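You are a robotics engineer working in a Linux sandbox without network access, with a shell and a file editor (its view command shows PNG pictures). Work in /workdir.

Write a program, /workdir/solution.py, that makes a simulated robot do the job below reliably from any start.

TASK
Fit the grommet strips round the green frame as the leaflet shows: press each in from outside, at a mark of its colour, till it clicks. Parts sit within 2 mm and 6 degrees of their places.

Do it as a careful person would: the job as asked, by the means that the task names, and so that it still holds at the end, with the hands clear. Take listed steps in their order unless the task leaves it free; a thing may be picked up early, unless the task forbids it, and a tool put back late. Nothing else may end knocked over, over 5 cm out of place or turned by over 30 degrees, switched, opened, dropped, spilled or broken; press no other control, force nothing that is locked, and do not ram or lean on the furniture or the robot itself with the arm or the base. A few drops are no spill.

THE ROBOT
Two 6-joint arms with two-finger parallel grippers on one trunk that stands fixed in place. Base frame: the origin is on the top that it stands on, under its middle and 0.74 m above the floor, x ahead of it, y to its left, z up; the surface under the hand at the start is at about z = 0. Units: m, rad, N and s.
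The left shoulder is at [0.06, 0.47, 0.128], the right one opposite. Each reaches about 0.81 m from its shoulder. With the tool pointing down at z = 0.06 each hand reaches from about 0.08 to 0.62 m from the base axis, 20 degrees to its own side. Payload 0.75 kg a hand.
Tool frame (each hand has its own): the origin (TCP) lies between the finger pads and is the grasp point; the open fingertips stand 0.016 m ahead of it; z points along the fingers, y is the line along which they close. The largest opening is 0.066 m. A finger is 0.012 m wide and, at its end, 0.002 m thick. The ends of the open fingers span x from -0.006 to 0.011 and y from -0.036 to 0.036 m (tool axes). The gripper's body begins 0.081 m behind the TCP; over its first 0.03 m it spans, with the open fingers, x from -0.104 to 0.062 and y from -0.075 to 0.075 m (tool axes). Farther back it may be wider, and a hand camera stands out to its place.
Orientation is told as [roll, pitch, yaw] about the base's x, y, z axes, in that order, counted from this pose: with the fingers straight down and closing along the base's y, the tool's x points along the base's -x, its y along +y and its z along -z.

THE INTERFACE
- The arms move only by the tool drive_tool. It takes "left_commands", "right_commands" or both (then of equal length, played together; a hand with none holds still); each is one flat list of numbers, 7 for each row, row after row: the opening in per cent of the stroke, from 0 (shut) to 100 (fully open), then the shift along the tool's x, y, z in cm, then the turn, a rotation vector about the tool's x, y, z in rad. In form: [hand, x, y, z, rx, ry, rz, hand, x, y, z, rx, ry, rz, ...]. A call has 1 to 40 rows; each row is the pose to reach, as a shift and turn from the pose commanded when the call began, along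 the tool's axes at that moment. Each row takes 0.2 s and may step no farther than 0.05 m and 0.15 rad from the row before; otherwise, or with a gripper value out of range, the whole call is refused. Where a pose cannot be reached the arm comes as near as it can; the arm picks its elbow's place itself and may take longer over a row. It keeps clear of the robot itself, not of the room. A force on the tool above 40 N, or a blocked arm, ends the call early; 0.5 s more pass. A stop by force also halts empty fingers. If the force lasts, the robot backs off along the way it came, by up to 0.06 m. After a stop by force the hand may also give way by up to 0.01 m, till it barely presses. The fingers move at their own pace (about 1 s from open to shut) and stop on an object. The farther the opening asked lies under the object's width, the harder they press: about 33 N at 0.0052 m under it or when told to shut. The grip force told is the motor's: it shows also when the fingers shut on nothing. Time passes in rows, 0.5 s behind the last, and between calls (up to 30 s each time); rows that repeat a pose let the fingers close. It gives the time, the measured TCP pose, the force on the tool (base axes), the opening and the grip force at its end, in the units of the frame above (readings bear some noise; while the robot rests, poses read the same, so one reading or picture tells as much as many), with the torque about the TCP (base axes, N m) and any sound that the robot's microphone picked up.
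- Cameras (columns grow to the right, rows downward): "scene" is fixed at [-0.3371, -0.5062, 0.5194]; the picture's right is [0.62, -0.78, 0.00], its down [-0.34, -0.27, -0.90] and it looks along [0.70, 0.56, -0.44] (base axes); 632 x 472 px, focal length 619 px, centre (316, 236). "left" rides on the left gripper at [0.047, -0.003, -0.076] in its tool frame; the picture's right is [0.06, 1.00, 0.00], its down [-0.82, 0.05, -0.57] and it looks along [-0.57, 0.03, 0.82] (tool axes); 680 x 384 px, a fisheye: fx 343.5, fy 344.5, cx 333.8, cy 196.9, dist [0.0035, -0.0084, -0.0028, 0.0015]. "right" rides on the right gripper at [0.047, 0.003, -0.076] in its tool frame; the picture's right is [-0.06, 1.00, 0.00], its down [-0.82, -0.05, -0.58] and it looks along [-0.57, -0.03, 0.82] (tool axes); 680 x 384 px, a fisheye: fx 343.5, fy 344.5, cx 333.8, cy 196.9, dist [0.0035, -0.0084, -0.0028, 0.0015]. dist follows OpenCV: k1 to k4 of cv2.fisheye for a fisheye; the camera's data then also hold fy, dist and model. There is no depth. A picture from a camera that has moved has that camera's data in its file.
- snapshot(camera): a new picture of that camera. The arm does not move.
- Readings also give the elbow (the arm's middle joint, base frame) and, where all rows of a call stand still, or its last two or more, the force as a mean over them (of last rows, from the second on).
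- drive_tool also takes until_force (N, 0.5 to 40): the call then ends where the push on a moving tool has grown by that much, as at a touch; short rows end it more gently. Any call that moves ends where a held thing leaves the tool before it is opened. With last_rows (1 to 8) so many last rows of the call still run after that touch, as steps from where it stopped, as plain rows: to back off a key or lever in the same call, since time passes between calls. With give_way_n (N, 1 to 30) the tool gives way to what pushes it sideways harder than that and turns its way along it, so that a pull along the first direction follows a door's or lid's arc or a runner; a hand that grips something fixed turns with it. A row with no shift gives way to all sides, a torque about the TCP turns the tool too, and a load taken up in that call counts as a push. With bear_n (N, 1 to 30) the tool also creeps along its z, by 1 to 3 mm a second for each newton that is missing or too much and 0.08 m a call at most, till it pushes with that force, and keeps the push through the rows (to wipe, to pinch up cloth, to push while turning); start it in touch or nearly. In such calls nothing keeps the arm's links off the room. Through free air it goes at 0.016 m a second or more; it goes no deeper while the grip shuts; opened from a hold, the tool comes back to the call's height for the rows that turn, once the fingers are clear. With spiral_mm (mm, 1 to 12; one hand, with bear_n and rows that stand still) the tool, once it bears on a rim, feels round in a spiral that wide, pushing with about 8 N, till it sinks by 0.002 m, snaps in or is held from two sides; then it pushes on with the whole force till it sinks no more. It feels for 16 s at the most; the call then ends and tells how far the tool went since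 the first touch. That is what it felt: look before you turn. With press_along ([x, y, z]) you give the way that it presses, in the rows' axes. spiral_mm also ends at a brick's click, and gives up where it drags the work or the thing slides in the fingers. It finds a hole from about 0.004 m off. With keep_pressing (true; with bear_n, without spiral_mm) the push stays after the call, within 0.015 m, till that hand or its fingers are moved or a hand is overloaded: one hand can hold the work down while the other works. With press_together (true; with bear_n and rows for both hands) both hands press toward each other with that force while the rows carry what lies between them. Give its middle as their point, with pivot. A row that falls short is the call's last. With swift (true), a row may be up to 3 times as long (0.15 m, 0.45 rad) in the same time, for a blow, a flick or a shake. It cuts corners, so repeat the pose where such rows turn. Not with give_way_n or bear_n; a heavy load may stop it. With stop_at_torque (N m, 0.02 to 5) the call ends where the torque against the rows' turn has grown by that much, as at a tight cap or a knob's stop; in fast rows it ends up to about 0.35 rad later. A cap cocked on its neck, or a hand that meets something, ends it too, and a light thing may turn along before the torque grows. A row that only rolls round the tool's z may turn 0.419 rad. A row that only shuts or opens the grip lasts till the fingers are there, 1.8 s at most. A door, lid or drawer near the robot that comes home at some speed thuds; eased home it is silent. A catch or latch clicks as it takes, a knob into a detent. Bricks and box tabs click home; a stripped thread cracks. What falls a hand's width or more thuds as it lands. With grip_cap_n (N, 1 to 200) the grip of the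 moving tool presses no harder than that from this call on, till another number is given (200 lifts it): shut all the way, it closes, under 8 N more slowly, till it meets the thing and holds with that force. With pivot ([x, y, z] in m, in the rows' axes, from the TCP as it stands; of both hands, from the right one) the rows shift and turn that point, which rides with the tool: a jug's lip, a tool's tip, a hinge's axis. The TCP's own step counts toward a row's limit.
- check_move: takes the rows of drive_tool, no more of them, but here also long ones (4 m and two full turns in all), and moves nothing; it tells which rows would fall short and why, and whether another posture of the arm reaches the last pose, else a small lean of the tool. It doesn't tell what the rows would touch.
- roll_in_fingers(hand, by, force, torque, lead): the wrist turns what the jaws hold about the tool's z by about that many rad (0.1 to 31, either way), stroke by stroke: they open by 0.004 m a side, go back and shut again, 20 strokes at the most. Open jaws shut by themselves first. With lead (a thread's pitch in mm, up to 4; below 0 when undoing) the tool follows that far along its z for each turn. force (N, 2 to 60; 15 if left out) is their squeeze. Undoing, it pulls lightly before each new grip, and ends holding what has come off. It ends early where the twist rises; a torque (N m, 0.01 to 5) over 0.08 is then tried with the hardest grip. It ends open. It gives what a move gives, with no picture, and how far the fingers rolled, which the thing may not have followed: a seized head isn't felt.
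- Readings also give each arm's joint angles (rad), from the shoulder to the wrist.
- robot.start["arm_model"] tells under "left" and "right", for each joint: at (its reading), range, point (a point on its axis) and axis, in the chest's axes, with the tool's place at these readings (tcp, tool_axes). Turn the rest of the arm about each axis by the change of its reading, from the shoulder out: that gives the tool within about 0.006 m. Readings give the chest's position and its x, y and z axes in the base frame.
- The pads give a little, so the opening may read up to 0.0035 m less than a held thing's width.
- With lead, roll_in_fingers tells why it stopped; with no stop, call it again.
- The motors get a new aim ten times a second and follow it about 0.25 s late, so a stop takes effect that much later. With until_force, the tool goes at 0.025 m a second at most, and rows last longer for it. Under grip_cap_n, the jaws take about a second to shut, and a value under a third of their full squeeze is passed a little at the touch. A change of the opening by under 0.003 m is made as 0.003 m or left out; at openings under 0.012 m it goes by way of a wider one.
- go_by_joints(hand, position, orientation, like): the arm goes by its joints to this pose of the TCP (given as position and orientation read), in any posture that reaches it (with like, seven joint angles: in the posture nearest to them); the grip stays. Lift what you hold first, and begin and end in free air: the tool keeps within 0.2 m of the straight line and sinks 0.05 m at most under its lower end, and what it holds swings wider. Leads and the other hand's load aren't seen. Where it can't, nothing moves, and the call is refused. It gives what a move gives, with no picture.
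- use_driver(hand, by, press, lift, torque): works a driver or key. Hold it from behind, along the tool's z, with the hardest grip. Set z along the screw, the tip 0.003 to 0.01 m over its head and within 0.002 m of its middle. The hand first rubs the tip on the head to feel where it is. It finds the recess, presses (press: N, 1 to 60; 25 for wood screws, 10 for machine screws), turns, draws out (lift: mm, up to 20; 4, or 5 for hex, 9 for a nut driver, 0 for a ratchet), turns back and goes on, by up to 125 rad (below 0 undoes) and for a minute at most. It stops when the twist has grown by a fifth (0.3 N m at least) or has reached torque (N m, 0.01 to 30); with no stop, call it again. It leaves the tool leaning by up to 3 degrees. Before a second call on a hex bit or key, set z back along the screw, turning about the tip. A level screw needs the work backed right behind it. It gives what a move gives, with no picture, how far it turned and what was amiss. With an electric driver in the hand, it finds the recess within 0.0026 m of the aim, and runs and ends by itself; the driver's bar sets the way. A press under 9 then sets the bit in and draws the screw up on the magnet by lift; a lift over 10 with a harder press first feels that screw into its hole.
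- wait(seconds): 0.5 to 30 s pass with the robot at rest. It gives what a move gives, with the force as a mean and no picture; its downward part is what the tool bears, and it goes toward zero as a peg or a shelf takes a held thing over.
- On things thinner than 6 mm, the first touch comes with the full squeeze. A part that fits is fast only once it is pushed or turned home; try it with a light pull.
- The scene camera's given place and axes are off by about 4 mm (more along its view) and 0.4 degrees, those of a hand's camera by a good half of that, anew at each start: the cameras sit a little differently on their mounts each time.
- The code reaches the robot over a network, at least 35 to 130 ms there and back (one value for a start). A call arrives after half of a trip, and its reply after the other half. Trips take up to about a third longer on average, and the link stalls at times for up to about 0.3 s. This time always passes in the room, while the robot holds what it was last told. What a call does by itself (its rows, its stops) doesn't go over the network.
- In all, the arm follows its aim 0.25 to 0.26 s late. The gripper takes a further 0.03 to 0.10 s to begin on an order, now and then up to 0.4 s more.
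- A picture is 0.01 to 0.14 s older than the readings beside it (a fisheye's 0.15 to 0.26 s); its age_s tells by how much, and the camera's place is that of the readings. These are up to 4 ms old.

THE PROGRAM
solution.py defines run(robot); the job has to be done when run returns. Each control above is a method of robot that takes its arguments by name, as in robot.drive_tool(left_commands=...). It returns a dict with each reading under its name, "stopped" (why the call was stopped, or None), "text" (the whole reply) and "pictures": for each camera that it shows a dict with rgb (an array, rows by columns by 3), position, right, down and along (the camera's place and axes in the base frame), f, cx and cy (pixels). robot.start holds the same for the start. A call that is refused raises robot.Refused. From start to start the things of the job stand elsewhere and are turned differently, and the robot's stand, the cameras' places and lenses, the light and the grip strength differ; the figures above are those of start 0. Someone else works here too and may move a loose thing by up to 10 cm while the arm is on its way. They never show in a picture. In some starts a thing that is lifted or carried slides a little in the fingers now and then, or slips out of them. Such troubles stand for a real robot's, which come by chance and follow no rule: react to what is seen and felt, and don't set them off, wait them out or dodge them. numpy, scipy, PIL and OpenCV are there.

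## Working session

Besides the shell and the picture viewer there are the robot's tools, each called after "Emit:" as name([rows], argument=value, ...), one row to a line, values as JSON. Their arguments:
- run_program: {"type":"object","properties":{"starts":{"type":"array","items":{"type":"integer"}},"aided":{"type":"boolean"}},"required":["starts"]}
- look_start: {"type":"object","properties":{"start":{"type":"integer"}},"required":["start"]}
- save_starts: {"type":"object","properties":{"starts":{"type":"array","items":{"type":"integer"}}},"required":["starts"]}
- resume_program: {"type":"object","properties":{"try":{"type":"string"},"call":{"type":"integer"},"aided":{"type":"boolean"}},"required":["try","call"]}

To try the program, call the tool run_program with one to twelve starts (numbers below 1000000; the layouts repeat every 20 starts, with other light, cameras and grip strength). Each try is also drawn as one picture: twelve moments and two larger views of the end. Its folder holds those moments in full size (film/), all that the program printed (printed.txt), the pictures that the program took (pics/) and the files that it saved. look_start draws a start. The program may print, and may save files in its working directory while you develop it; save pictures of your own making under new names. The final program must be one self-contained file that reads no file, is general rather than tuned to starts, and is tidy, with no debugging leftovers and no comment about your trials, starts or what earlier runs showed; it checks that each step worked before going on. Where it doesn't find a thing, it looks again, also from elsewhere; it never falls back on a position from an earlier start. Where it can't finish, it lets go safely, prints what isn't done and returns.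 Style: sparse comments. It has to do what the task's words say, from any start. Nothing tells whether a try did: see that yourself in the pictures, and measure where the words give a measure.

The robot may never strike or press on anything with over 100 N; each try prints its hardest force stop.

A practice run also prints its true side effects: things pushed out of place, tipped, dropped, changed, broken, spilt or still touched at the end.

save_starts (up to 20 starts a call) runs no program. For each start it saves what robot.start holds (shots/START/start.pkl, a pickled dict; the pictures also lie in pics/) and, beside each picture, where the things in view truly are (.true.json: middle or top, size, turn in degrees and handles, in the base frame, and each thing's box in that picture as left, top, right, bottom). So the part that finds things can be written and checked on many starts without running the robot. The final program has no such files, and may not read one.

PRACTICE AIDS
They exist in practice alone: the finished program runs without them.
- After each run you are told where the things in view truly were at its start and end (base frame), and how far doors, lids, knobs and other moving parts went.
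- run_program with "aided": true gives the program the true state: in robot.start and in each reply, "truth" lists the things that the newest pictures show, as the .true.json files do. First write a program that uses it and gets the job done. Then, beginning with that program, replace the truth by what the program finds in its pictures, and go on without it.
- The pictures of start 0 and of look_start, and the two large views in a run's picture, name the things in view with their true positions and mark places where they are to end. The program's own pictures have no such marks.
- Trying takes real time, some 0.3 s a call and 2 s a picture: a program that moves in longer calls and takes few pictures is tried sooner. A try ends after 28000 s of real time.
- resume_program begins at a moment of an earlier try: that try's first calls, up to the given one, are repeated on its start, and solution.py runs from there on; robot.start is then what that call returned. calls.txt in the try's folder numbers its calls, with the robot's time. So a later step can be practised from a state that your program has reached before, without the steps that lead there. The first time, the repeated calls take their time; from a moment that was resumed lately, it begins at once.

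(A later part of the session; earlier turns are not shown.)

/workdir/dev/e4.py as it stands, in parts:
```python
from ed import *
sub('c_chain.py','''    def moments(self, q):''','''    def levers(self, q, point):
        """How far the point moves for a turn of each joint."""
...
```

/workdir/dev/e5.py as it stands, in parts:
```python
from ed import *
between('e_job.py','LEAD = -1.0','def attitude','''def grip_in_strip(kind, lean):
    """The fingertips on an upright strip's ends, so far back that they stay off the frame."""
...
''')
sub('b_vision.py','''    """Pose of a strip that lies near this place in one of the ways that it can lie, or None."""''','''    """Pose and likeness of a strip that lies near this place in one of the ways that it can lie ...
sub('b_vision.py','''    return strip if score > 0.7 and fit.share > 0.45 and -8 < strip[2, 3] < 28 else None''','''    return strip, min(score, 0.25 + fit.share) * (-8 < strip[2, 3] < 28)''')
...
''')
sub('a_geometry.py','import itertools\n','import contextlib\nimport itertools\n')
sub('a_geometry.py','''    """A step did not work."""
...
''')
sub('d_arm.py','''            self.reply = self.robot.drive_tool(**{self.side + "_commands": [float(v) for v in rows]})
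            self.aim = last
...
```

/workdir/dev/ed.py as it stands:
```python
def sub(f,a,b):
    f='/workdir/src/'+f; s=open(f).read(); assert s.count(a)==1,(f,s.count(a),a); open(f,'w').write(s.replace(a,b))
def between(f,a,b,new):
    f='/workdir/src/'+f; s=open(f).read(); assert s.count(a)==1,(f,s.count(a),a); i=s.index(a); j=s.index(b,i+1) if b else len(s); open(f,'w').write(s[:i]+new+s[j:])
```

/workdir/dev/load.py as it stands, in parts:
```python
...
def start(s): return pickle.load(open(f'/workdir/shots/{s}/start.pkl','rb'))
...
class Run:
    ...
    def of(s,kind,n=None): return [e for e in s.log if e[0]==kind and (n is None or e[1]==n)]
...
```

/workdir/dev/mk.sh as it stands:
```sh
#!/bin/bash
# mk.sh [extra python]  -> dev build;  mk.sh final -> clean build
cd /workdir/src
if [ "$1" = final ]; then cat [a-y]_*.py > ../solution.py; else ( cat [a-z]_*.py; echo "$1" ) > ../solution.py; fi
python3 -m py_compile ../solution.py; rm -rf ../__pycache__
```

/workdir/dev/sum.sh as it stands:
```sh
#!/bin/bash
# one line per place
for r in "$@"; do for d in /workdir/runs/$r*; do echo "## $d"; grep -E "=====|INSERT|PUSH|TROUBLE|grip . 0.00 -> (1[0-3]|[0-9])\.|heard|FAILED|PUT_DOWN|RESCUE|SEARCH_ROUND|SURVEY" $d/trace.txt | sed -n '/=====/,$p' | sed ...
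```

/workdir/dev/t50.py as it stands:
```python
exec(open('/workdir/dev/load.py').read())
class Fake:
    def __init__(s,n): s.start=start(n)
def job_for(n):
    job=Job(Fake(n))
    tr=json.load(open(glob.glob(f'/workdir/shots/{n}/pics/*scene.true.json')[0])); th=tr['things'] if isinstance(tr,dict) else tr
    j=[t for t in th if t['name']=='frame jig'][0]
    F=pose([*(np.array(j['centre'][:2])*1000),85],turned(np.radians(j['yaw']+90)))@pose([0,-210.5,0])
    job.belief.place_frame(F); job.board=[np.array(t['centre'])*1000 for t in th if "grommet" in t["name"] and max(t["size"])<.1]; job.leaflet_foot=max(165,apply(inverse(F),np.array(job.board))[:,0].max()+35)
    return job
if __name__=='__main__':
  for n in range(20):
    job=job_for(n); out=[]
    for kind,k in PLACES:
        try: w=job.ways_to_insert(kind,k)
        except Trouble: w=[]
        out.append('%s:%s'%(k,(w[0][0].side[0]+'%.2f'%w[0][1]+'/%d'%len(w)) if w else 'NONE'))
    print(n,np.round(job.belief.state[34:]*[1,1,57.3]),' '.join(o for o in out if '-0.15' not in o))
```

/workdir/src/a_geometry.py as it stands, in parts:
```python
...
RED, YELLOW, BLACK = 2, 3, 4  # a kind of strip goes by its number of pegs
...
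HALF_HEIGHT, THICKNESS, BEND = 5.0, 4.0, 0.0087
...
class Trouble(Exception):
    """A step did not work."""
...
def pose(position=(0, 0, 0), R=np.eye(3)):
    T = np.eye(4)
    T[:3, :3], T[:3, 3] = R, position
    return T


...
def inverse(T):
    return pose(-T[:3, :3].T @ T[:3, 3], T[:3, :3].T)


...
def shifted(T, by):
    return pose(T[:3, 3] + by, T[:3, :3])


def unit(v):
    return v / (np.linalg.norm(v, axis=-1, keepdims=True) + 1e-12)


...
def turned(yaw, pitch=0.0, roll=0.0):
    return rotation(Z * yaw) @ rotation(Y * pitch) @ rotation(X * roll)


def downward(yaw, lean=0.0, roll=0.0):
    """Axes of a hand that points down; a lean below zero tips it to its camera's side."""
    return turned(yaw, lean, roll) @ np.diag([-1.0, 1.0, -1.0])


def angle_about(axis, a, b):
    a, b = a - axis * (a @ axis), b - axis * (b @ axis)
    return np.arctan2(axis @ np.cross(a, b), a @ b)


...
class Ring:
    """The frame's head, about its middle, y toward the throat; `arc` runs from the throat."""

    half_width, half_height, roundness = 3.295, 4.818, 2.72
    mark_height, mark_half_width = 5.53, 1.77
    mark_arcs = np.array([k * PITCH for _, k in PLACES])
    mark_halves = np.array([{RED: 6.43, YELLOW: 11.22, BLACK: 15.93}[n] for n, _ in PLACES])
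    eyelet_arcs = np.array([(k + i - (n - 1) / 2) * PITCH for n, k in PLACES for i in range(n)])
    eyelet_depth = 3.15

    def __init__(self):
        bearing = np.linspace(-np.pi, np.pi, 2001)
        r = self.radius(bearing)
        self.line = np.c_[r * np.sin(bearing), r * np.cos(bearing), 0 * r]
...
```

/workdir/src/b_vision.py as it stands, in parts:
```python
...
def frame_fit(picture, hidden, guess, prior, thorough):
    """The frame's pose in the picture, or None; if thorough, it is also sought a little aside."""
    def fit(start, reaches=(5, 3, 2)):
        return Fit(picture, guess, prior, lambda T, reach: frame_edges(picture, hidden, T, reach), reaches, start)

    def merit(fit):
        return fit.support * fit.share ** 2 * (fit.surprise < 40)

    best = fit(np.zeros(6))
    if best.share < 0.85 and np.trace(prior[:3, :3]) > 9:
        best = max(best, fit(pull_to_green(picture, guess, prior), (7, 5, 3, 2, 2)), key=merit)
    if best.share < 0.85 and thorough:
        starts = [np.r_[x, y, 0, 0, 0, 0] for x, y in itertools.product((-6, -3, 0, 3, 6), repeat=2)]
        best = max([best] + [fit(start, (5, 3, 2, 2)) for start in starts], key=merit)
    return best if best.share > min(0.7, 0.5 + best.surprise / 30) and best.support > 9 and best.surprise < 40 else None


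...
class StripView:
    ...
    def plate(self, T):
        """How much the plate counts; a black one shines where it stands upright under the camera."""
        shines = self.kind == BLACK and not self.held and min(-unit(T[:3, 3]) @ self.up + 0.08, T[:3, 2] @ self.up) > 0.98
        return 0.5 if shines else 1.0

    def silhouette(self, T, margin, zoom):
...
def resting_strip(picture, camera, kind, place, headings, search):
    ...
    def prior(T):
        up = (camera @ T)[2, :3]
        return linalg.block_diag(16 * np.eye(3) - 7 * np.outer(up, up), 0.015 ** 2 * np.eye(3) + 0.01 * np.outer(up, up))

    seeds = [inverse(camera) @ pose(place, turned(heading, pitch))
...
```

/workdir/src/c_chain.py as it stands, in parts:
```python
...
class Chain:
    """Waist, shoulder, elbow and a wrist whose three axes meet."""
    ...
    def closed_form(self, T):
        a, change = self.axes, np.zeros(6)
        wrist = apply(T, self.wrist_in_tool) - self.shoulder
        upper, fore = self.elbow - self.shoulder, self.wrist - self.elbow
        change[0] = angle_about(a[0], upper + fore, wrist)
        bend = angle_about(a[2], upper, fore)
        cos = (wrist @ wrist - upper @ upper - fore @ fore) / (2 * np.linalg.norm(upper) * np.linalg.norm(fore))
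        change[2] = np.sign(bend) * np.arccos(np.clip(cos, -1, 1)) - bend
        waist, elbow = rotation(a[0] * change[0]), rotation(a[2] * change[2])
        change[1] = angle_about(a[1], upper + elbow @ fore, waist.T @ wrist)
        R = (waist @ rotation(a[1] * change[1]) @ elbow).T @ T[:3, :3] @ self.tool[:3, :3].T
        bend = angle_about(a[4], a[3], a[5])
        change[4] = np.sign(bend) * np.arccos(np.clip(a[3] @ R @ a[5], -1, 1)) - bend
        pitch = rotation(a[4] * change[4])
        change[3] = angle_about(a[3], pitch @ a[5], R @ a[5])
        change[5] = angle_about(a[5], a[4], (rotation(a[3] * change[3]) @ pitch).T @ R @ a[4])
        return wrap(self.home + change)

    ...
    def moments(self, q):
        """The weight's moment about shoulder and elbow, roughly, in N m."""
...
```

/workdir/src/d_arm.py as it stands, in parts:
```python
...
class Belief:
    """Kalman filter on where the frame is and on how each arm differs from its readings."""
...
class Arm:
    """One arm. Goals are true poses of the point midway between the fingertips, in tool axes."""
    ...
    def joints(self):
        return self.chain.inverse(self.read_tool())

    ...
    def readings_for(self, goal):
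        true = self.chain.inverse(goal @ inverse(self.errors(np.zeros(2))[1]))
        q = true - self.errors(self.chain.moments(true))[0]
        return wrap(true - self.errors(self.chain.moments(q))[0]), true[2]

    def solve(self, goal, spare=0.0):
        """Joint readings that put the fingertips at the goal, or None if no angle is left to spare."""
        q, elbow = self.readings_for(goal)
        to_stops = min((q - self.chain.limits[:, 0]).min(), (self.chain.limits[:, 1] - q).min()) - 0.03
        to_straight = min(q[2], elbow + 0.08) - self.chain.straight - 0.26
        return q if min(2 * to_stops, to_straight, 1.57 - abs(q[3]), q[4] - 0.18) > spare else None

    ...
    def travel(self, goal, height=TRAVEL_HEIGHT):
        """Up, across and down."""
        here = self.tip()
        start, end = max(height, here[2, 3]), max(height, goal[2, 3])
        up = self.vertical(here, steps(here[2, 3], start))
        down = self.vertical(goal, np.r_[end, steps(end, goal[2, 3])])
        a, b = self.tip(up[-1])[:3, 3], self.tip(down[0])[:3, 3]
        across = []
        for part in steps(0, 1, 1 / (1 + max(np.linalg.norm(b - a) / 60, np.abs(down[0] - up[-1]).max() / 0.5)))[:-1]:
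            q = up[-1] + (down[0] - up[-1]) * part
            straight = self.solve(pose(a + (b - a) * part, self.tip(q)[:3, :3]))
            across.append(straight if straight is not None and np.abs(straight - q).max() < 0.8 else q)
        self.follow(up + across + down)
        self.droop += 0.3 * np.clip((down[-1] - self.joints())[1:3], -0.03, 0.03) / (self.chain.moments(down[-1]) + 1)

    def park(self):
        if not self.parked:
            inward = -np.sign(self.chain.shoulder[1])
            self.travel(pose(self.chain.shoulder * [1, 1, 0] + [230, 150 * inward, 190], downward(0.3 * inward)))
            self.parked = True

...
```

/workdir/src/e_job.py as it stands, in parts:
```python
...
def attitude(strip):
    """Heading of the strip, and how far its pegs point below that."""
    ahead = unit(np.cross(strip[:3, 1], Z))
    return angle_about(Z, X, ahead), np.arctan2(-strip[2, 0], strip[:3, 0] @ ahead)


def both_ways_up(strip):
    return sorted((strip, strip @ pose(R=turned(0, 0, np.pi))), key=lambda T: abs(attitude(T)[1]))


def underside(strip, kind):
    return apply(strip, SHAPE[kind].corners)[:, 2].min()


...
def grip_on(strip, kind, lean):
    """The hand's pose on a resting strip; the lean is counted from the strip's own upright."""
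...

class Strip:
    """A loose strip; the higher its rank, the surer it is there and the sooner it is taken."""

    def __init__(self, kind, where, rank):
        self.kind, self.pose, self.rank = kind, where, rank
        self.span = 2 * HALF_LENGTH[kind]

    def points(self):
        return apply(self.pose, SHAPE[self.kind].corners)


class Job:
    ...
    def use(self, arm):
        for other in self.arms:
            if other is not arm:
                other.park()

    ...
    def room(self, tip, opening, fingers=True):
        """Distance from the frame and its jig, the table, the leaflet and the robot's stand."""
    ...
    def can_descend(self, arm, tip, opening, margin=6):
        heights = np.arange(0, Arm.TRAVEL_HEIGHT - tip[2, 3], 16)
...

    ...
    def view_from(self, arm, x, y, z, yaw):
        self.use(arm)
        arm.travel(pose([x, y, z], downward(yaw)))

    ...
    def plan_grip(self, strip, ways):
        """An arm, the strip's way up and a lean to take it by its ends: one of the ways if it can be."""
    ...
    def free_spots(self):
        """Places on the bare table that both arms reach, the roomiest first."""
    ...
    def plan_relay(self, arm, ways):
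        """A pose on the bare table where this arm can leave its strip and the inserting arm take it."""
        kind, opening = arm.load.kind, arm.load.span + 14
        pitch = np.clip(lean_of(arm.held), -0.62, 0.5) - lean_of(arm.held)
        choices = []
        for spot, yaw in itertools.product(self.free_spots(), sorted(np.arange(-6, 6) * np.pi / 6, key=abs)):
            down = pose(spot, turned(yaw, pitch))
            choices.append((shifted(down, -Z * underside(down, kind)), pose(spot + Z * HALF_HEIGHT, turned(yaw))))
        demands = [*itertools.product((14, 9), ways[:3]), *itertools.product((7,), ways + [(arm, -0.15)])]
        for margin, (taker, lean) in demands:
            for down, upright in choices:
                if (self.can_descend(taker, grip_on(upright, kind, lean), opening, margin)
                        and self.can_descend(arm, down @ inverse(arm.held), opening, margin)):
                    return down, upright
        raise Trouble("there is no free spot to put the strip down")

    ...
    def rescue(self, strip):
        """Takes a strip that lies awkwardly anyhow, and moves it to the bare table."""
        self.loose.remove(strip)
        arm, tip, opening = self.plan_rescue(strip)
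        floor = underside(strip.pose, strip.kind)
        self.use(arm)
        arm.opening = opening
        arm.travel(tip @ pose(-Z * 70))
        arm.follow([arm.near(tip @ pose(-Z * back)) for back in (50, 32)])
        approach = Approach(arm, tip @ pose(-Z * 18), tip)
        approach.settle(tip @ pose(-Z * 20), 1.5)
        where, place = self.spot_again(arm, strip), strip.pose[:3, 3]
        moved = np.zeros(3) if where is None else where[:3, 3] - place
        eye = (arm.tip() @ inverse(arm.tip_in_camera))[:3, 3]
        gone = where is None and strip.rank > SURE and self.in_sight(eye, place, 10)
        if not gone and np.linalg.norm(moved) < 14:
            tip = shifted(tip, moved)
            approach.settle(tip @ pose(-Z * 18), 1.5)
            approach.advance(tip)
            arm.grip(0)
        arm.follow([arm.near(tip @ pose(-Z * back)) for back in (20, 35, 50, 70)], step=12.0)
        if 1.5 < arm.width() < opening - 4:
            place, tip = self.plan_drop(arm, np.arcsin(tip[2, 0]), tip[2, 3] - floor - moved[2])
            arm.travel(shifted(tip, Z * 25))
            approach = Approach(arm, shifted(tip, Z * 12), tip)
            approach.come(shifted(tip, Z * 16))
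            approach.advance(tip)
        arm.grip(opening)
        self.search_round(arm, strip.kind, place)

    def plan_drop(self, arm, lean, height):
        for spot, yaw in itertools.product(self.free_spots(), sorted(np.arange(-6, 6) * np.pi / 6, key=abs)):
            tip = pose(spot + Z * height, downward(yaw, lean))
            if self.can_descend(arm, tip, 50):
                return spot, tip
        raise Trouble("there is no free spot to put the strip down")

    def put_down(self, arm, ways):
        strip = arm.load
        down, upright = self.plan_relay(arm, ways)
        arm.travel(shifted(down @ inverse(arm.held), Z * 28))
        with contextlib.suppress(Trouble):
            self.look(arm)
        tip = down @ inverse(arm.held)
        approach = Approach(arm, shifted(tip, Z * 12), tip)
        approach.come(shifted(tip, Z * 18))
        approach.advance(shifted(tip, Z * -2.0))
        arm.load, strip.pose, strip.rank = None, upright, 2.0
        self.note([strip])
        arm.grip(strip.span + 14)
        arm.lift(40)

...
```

```bash
cd /workdir/dev; python3 - <<'E'
from ed import *
sub('c_chain.py','''        bend = angle_about(a[2], upper, fore)
''','')
sub('c_chain.py','''np.sign(bend) * np.arccos(np.clip(cos, -1, 1)) - bend''','''np.arccos(np.clip(cos, -1, 1)) - angle_about(a[2], upper, fore)''')
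sub('c_chain.py','''        bend = angle_about(a[4], a[3], a[5])
        change[4] = np.sign(bend) * np.arccos(np.clip(a[3] @ R @ a[5], -1, 1)) - bend''','''        change[4] = np.arccos(np.clip(a[3] @ R @ a[5], -1, 1)) - angle_about(a[4], a[3], a[5])''')
sub('d_arm.py','''        self.droop += 0.3 * np.clip((down[-1] - self.joints())[1:3], -0.03, 0.03) / (self.chain.moments(down[-1]) + 1)
''','''        short = np.clip((down[-1] - self.joints())[1:3], -0.03, 0.03)
        self.droop = np.clip(self.droop + 0.3 * short / (self.chain.moments(down[-1]) + 1), -0.0025, 0.0025)
''')
E
cd ..; cat runs/03[89]*/trace.txt | grep droop | sed 's/.*droop \[//; s/\]//' | awk '{if($1<a)a=$1; if($1>b)b=$1; if($2<c)c=$2; if($2>d)d=$2} END {print a,b,c,d}'; grep -E "FORCED|plan_grip|plan_rescue|strips [1-9]|TROUBLE|PUT_DOWN|grip . 0.00|held|spot|=====" runs/041_start43/trace.txt | awk '$1>=24 && $1<=170' | sed 's/  */ /g; s/ d \[.*\]//' | cut -c1-105 | head -70
```

```text
-1.92 2.11 -3.03 2.81
 24 54.1 strips 10 r[ 213 -192 10] 6/0:0.93 r[ 221 -254 10] 7/0:0.91 r[ 206 -129 11] 6/0:0.94 r[ 228 -315
 24 54.1 ===== black 23 frame [287.66 97.36 -0.02]
 24 54.1 plan_grip b[ 331 -206 12] 7/-0:0.83 ('right', -0.15)
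 27 61.0 spot [-0.26 -0.75 1.93 0.26 0.05 0.04] 0.46
 30 66.8 grip r 0.00 -> 35.00
 32 68.2 held [-5.73 0.02 -2. ] lean -0.14 lead 0.04 225.00 0.86
 32 68.2 PUT_DOWN
 34 73.7 held [-5.63 0.03 -2.16] lean -0.14 lead 0.17 252.00 0.95
 38 81.8 plan_grip b[146 -70 5] 0/-0:2.00 ('left', 0.05)
 42 95.7 spot [-0.52 1.43 2.31 -0.04 0.05 -0.23] 0.56
 46 106.7 grip l 0.00 -> 35.00
 48 108.1 held [-7.3 0.01 -3.2 ] lean 0.06 lead -0.08 243.00 0.88
 49 111.3 FORCED DROP left [169.78 -54.67 125.45]
 51 115.0 grip l 0.00 -> 0.00
 51 115.0 TROUBLE travel the held thing left the tool
 53 117.8 grip l 0.00 -> 0.00
 55 121.1 strips 1 b[176 -60 7] -29/0:0.86
 55 121.1 plan_grip b[176 -60 7] -29/0:1.36 ('left', -0.05)
 58 128.7 spot [-0.01 -0.57 -0.43 -0.21 -0.07 0.55] 0.50
 63 143.1 grip l 0.00 -> 35.00
 65 144.4 held [-5.44 -0.03 -3.42] lean -0.04 lead 1.11 276.00 1.00
 66 151.4 FORCED DROP left [319.89 18.43 126.47]
 68 155.3 grip l 0.00 -> 0.00
 68 155.3 TROUBLE travel the held thing left the tool
 70 158.1 grip l 0.00 -> 0.00
 72 162.0 strips 4 b[315 14 16] -137/-0:0.88 b[ 321 -127 11] 6/0:0.80 b[ 366 -123 10] 7/0:0.78 b[ 376 -20
 72 162.0 plan_grip b[315 14 16] -137/-0:1.38 None
 72 162.0 plan_rescue b[315 14 16] -137/-0:1.38 left [ 0.2 -0.48 -0.85] 37.52
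 78 177.3 spot [ 0.91 -1.44 2.68 -0.41 -0.26 0.05] 0.24
 80 181.2 grip l 0.00 -> 12.40
 88 208.4 strips 1 b[174 -34 5] -58/0:0.86
 88 208.4 plan_grip b[174 -34 5] -58/0:1.36 None
 88 208.4 plan_rescue b[174 -34 5] -58/0:1.36 left [ 0. 0. -1.] 34.14
 92 219.9 spot [-0.16 -0.94 0.23 -0.87 -0.35 0.26] 1.00
 94 223.8 grip l 0.00 -> 12.90
 101 243.4 strips 1 b[163 -31 6] -62/0:0.87
 101 243.4 plan_grip b[163 -31 6] -62/0:1.37 None
 101 243.4 plan_rescue b[163 -31 6] -62/0:1.37 left [ 0. 0. -1.] 30.45
 105 253.4 spot [-0.31 -1.05 0.59 -0.88 -0.16 0.21] 0.67
 108 260.9 grip l 0.00 -> 12.90
 115 279.9 strips 1 b[162 -32 5] -59/0:0.88
 115 279.9 plan_grip b[162 -32 5] -59/0:1.38 None
 115 279.9 plan_rescue b[162 -32 5] -59/0:1.38 left [ 0. 0. -1.] 31.77
 119 289.8 spot [-0.77 -0.74 1.02 -0.89 -0.35 -0. ] 0.66
 122 297.3 grip l 0.00 -> 12.60
 129 316.3 strips 1 b[162 -33 6] -58/0:0.87
 129 316.3 plan_grip b[162 -33 6] -58/0:1.37 None
 129 316.3 plan_rescue b[162 -33 6] -58/0:1.37 left [ 0. 0. -1.] 32.06
 133 326.3 spot [-0.32 -0.94 0.59 -0.89 -0.29 0.2 ] 0.64
 136 333.8 grip l 0.00 -> 12.60
 143 353.0 strips 1 b[162 -32 6] -60/0:0.88
 143 353.0 plan_grip b[162 -32 6] -60/0:1.38 None
 143 353.0 plan_rescue b[162 -32 6] -60/0:1.38 left [ 0. 0. -1.] 31.21
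 147 363.2 spot [-0.47 -0.6 0.22 -0.78 -0.24 0.2 ] 0.65
 150 370.5 grip l 0.00 -> 12.40
 157 389.6 strips 1 b[162 -33 6] -57/0:0.87
 157 389.6 plan_grip b[162 -33 6] -57/0:1.37 None
 157 389.6 plan_rescue b[162 -33 6] -57/0:1.37 left [ 0. 0. -1.] 32.60
 161 399.4 spot [-0.46 -0.79 0.27 -0.79 -0.36 -0.09] 0.64
 163 403.3 grip l 0.00 -> 12.40
 170 422.6 strips 1 b[160 -34 6] -56/0:0.87
 170 422.6 plan_grip b[160 -34 6] -56/0:1.37 None
 170 422.6 plan_rescue b[160 -34 6] -56/0:1.37 left [ 0. 0. -1.] 32.96
```

```bash
cd /workdir/dev; cat > t81.py <<'E'
from load import *
def mkjob(r,n):
    j=Job.__new__(Job); j.belief=Belief(); j.belief.state=[e for e in r.of('frame') if e[1]<=n][-1][8].copy(); j.arms=[]
    for side in ('left','right'):
        a=Arm.__new__(Arm); a.belief=j.belief; a.side=side; a.first=0 if side=='left' else 17; a.chain=Chain(r.start,side); a.parked=False; j.arms.append(a)
    j.left,j.right=j.arms; j.loose=[]; j.board=[]; j.entered=[]; j.leaflet_foot=165
    return j
if __name__=='__main__':
    r=Run('041_start43'); j=mkjob(r,101); st=Strip(4,r.of('strips',101)[0][5][0][1],1.3)
    print(st.pose, j.plan_grip(st,[]))
    for arm in j.arms:
        for lean in (-.35,-.15,.05,.25):
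            tip=grip_on(both_ways_up(st.pose)[0],4,lean); print(arm.side,lean,[arm.solve(shifted(tip,Z*h),.08) is not None for h in (0,112)],arm.readings_for(shifted(tip,Z*112))[0],round(min(j.room(shifted(tip,Z*h),50) for h in range(0,120,16)),1))
E
python3 t81.py; grep "strips [1-9]" ../runs/041_start43/trace.txt | awk '$1<=101' | sed 's/  */ /g' | tail -5 | cut -c1-420
```

```text
[[  0.48   0.88   0.   163.33]
 [ -0.88   0.48  -0.   -31.09]
 [ -0.     0.     1.     5.88]
 [  0.     0.     0.     1.  ]] None
left -0.35 [True, True] [ 1.41  0.32  1.49 -0.12  0.99  0.44] -4.3
left -0.15 [True, True] [ 1.38  0.44  1.27 -0.03  1.28  0.36] -2.5
left 0.05 [True, True] [1.36 0.6  1.   0.03 1.58 0.33] -3.3
left 0.25 [True, True] [1.34 0.82 0.62 0.09 1.93 0.33] -2.2
right -0.35 [True, True] [ 1.43  0.56  1.11 -0.19  1.74  2.46] -4.3
right -0.15 [True, True] [ 1.38  0.43  1.29 -0.08  1.52  2.43] -2.5
right 0.05 [True, True] [1.32 0.32 1.46 0.05 1.31 2.35] -3.3
right 0.25 [True, True] [1.26 0.23 1.62 0.22 1.11 2.22] -2.2
 24 54.1 strips 10 r[ 213 -192 10] 6/0:0.93 r[ 221 -254 10] 7/0:0.91 r[ 206 -129 11] 6/0:0.94 r[ 228 -315 10] 9/0:0.90 y[ 288 -310 8] 7/0:0.87 y[ 281 -248 8] 6/0:0.90 y[ 273 -185 8] 7/0:0.76 y[ 265 -122 9] 7/0:0.93 b[ 323 -127 9] 6/-0:0.80 b[ 369 -121 9] 7/0:0.75
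 55 121.1 strips 1 b[176 -60 7] -29/0:0.86
 72 162.0 strips 4 b[315 14 16] -137/-0:0.88 b[ 321 -127 11] 6/0:0.80 b[ 366 -123 10] 7/0:0.78 b[ 376 -204 11] 7/-0:0.72
 88 208.4 strips 1 b[174 -34 5] -58/0:0.86
 101 243.4 strips 1 b[163 -31 6] -62/0:0.87
```

```bash
cd /workdir/dev; python3 - <<'E'
from ed import *
J='e_job.py'
sub('d_arm.py','-0.0025, 0.0025','-0.004, 0.004')
between(J,'    def plan_drop(','    def put_down(','''    def plan_drop(self, arm, strip, grip):
        """A spot on the bare table, and the hand's pose that leaves the strip there fit to be taken by its ends."""
        heading = attitude(both_ways_up(strip.pose)[0])[0]
        foot = pose([*strip.pose[:2, 3], underside(strip.pose, strip.kind)], turned(heading))
        for spot, yaw in itertools.product(self.free_spots(), HEADINGS):
            tip = pose(spot, turned(yaw)) @ inverse(foot) @ grip
            outcomes = (Strip(strip.kind, pose(spot + Z * HALF_HEIGHT, turned(yaw + off)), 1) for off in (-0.4, 0.4))
            if self.can_descend(arm, tip, 50) and all(self.plan_grip(outcome, []) for outcome in outcomes):
                return spot, tip
        raise Trouble("there is no free spot to put the strip down")

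''')
sub(J,'''        floor = underside(strip.pose, strip.kind)
        self.use(arm)
''','''        self.use(arm)
''')
sub(J,'''            tip = shifted(tip, moved)
''','''            tip, strip.pose = shifted(tip, moved), shifted(strip.pose, moved)
''')
sub(J,"self.plan_drop(arm, np.arcsin(tip[2, 0]), tip[2, 3] - floor - moved[2])","self.plan_drop(arm, strip, tip)")
sub(J,"itertools.product(self.free_spots(), sorted(np.arange(-6, 6) * np.pi / 6, key=abs))","itertools.product(self.free_spots(), HEADINGS)")
sub(J,'''class Strip:
''','''HEADINGS = sorted(np.arange(-6, 6) * np.pi / 6, key=abs)


class Strip:
''')
E
cd ..; sed -i 's/PUT_DOWN|RESCUE/PUT_DOWN|FORCED|RESCUE/; s/s\/PUT_DOWN\/v\/;/s\/PUT_DOWN\/v\/; s\/FORCED DROP\/DROP\/; s\/TROUBLE travel the held thing left the tool\/\/; s\/w0.00\/\/;/' dev/sum.sh; W=420 dev/sum.sh 041_start48 041_start47 041_start43 | awk 'NF>0' | sed 's/ w0.00//g; s/\(RESCUE w[0-9.]* SR \)\{3,\}/RESCUE... /g'
```

```text
## /workdir/runs/041_start48
24 56 black 23 v DROP right [187.12 -57.87 81. ] SR l P8.56 @0.22 P1.68 @0.22 *snap w12.50
86 189 black 29 v v DROP left [191.19 -30.08 76.74] SR l DROP left [311.95 -5.36 129.26] SR v l DROP left [186.36 -25.77 44.94] SR v l P2.02 @0.30 *snap w12.20
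228 531 black -35 r P1.31 *snap w12.50
259 601 yellow 17.50 v l P1.10 @0.07 *snap w11.60
311 722 yellow -17.50 v l P2.02 *snap w11.60
356 818 red 8 v l P1.50 *snap w11.20
403 922 red -4 v l P2.13 *snap w11.20
## /workdir/runs/041_start47
24 54 black 23 v l DROP left [252.23 -26.32 127.73] SR RESCUE w9.00 SR RESCUE w9.20 SR v r DROP right [188.06 -38.73 124.69] SR RESCUE w9.20 SR v DROP right [145.86 -78.9 127.15] *thud SR v DROP right [112.97 -71.28 32.81] SR RESCUE w12.60 SR v l P1.63 @0.06 *snap w12.40
246 638 black 29 r P3.01 @-0.12 *snap w12.40
277 707 black -35 r P2.14 *snap w12.40
309 773 yellow 17.50 v l P1.62 *snap w11.50
358 892 yellow -17.50 r P2.23 @0.58 *snap w11.50
392 965 red 8 v l P2.08 *snap w11.10
443 1083 red -4 v l P2.51 *snap w11.10
## /workdir/runs/041_start43
24 54 black 23 v l DROP left [169.78 -54.67 125.45] *thud SR l DROP left [319.89 18.43 126.47] *thud SR RESCUE... [the strip could not be taken in a good g] RESCUE... R
540 1357 black 29 r DROP right [ 317.99 -123.52 127.66] *thud SR RESCUE w9.20 SR v DROP right [157. -37.09 26.15] SR v r P1.93 *snap w12.40
638 1570 black -35 r P2.43 *snap w12.40
669 1631 yellow 17.50 v l P11.06 P10.52 P10.54 P10.93 P10.75 P2.89 *snap w11.50
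742 1780 yellow -17.50 v l P2.63 *snap w11.70
787 1877 red 8 v l P3.06 *snap w11.30
836 1985 red -4 v l P2.74 *snap w11.30
```

Emit:
save_starts(starts=[100,101,102,103,104,105,106,107,108,109,110,111,112,113,114,115,116,117,118,119])

```text
shots/100: start.pkl, pics/000_scene.true.json, pics/000_right.true.json, pics/000_left.true.json
shots/101: start.pkl, pics/000_scene.true.json, pics/000_right.true.json, pics/000_left.true.json
shots/102: start.pkl, pics/000_scene.true.json, pics/000_right.true.json, pics/000_left.true.json
shots/103: start.pkl, pics/000_scene.true.json, pics/000_right.true.json, pics/000_left.true.json
shots/104: start.pkl, pics/000_scene.true.json, pics/000_right.true.json, pics/000_left.true.json
shots/105: start.pkl, pics/000_scene.true.json, pics/000_right.true.json, pics/000_left.true.json
shots/106: start.pkl, pics/000_scene.true.json, pics/000_right.true.json, pics/000_left.true.json
shots/107: start.pkl, pics/000_scene.true.json, pics/000_right.true.json, pics/000_left.true.json
shots/108: start.pkl, pics/000_scene.true.json, pics/000_right.true.json, pics/000_left.true.json
shots/109: start.pkl, pics/000_scene.true.json, pics/000_right.true.json, pics/000_left.true.json
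shots/110: start.pkl, pics/000_scene.true.json, pics/000_right.true.json, pics/000_left.true.json
shots/111: start.pkl, pics/000_scene.true.json, pics/000_right.true.json, pics/000_left.true.json
shots/112: start.pkl, pics/000_scene.true.json, pics/000_right.true.json, pics/000_left.true.json
shots/113: start.pkl, pics/000_scene.true.json, pics/000_right.true.json, pics/000_left.true.json
shots/114: start.pkl, pics/000_scene.true.json, pics/000_right.true.json, pics/000_left.true.json
shots/115: start.pkl, pics/000_scene.true.json, pics/000_right.true.json, pics/000_left.true.json
shots/116: start.pkl, pics/000_scene.true.json, pics/000_right.true.json, pics/000_left.true.json
shots/117: start.pkl, pics/000_scene.true.json, pics/000_right.true.json, pics/000_left.true.json
shots/118: start.pkl, pics/000_scene.true.json, pics/000_right.true.json, pics/000_left.true.json
shots/119: start.pkl, pics/000_scene.true.json, pics/000_right.true.json, pics/000_left.true.json
```

```bash
cd /workdir/dev; cat t63.py; python3 - <<'E'
from load import *
import io,contextlib
class R:
    def __init__(s,st): s.start=st
for i in list(range(100,120)):
    st=start(i); j=Job(R(st)); e=[np.abs(a.joints()-np.array(st[a.side+'_joint angles'])[a.chain.joints]).max() for a in j.arms]
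    print(i,[int(a.knows_fingertips) for a in j.arms],np.round(e,3),round(st['left_joint angles'][3],2),end=' | ')
E
```

```text
__name__='x'; exec(open('/workdir/dev/t50.py').read())
rng=np.random.default_rng(0)
for n in map(int,sys.argv[1:]):
    job=job_for(n); F=job.belief.frame(); print('layout',n,F[:2,3]); t0=time.time()
    ways=[(job.right,-.15),(job.left,-.15)]
    for x in range(530,30,-25):
        row=''
        for y in range(330,-420,-25):
            l=apply(inverse(F),np.array([x,y,0.]))
            if not job.on_open_table(np.array([x,y,0.])) or l[0]>job.leaflet_foot+5 and l[1]>-300: row+=' '; continue
            z=12*(abs(l[0])<62 and -90<l[1]<280)
            s=Strip(3,pose([x,y,z+5],turned(rng.uniform(-3.14,3.14))),2)
            if job.plan_grip(s,ways): row+='.'
            else:
                try: job.plan_rescue(s); row+='r'
                except Trouble: row+='#'
        print('%4d'%x,row)
    print(time.time()-t0)
100 [1, 1] [0. 0.] 0.77 | 101 [1, 1] [0. 0.] 0.95 | 102 [1, 1] [0. 0.] 0.96 | 103 [1, 1] [0. 0.] 1.02 | 104 [1, 1] [0. 0.] 0.74 | 105 [1, 1] [0. 0.] 0.55 | 106 [1, 1] [0. 0.] 1.62 | 107 [1, 1] [0.01 0.  ] 0.49 | 108 [1, 1] [0. 0.] 0.77 | 109 [1, 1] [0. 0.] 0.87 | 110 [1, 1] [0. 0.] 0.5 | 111 [1, 1] [0. 0.] 1.64 | 112 [1, 1] [0.01 0.  ] 0.67 | 113 [1, 1] [0.01 0.  ] 0.45 | 114 [1, 1] [0.01 0.  ] 0.42 | 115 [1, 1] [0. 0.] 0.55 | 116 [1, 1] [0. 0.] 0.87 | 117 [1, 1] [0. 0.] 0.84 | 118 [1, 1] [0.01 0.  ] 0.63 | 119 [1, 1] [0. 0.] 1.4 | 
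```

```bash
cd /workdir/dev; python3 t63.py 0 19 | cut -c1-36 > /tmp/a.txt; (head -22 /tmp/a.txt > /tmp/a1; tail -22 /tmp/a.txt > /tmp/a2; paste /tmp/a1 /tmp/a2)
```

```text
layout 0 [340.   98.5]	layout 19 [290.   48.5]
 530                       r.......	 530                               
 505 ##################rr#..r......	 505                               
 480 rrrrrrrr#r###rrrrr.rr.........	 480                         r.....
 455 rrrrrr###rr##rr.r...r.........	 455 #######################r......
 430 rrrrrrrrrrrrrr.r..............	 430 rrrrrrrrrr#r###rrr..r.rr......
 405 #############r.r........r.....	 405 .rrrrrrr##r#r##rrrr.....r.....
 380    ##.rr.r.rr#r.r.............	 380 rrrrrrrrrrrrrrrrr......r......
 355    #rrr.....r#r.r........r....	 355 r##############rrr............
 330    #rrrr.....#rr.........r....	 330 #    #rrr...r.r#rr............
 305    #rr.r...rr#rrr.............	 305 #    #rr.r.....#rrr...........
 280 rrrrrrrrr.rrrrr...............	 280 #    #rrrr.....#rrr...........
 255 rrrrrrrrrrrrrr.r...........r..	 255 #    #rrrr.....#rr............
 230 r..r.r.rrrrrr.................	 230 rrrrrrr.rrr.rrrrrr............
 205 ....r..rr..r..................	 205 .r.rrr.rrrrrrrrrr.............
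 180 ....r.r..rr...........r.......	 180 ...r...r.rrrrrr.r.............
 155 ..............................	 155 ........rrrrrrr...............
 130 ..............................	 130 ...........rr.................
 105 ..............................	 105 ...........rrrr...............
  80 ..............r..............r	  80 ...........rrrrr..............
  55 ...........rrrr...............	  55 ...........rr#rrr.............
54.44066548347473	57.97966957092285
```

```bash
cd /workdir/dev; python3 - <<'E'
from ed import *
sub('a_geometry.py','    mark_height, mark_half_width = 5.53, 1.77\n','    mark_height = 5.53\n')
sub('b_vision.py','''        shines = self.kind == BLACK and not self.held and min(-unit(T[:3, 3]) @ self.up + 0.08, T[:3, 2] @ self.up) > 0.98
        return 0.5 if shines else 1.0
''','''        if self.kind != BLACK or self.held:
            return 1.0
        return 0.5 if -unit(T[:3, 3]) @ self.up > 0.9 and T[:3, 2] @ self.up > 0.98 else 1.0
''')
sub('b_vision.py','''        up = (camera @ T)[2, :3]
        return linalg.block_diag(16 * np.eye(3) - 7 * np.outer(up, up), 0.015 ** 2 * np.eye(3) + 0.01 * np.outer(up, up))
''','''        up = np.outer((camera @ T)[2, :3], (camera @ T)[2, :3])
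        return linalg.block_diag(16 * np.eye(3) - 7 * up, 0.015 ** 2 * np.eye(3) + 0.01 * up)
''')
sub('b_vision.py','''    return best if best.share > min(0.7, 0.5 + best.surprise / 30) and best.support > 9 and best.surprise < 40 else None
''','''    sound = best.share > min(0.7, 0.5 + best.surprise / 30) and best.support > 9 and best.surprise < 40
    return best if sound else None
''')
sub('d_arm.py','downward(0.3 * inward)','downward(0.9 * inward)')
E
cd ..; grep -n "mark_half_width" src/*.py; awk 'length>120 {print FILENAME": "FNR": "length}' src/[a-e]*.py; dev/mk.sh final; python3 -m pyflakes solution.py 2>&1 | head; python3 - <<'E'
import ast,re,collections
s=open('/workdir/solution.py').read(); t=ast.parse(s)
names=set()
for n in ast.walk(t):
    if isinstance(n,(ast.FunctionDef,ast.ClassDef)): names.add(n.name)
    if isinstance(n,ast.Name) and isinstance(n.ctx,ast.Store): names.add(n.id)
    if isinstance(n,ast.Attribute) and isinstance(n.ctx,ast.Store): names.add(n.attr)
print([n for n in names if len(re.findall(r'\b'+n+r'\b',s))==1])
E
dev/mk.sh ""
```

```text
python3.13: No module named pyflakes
[]
```

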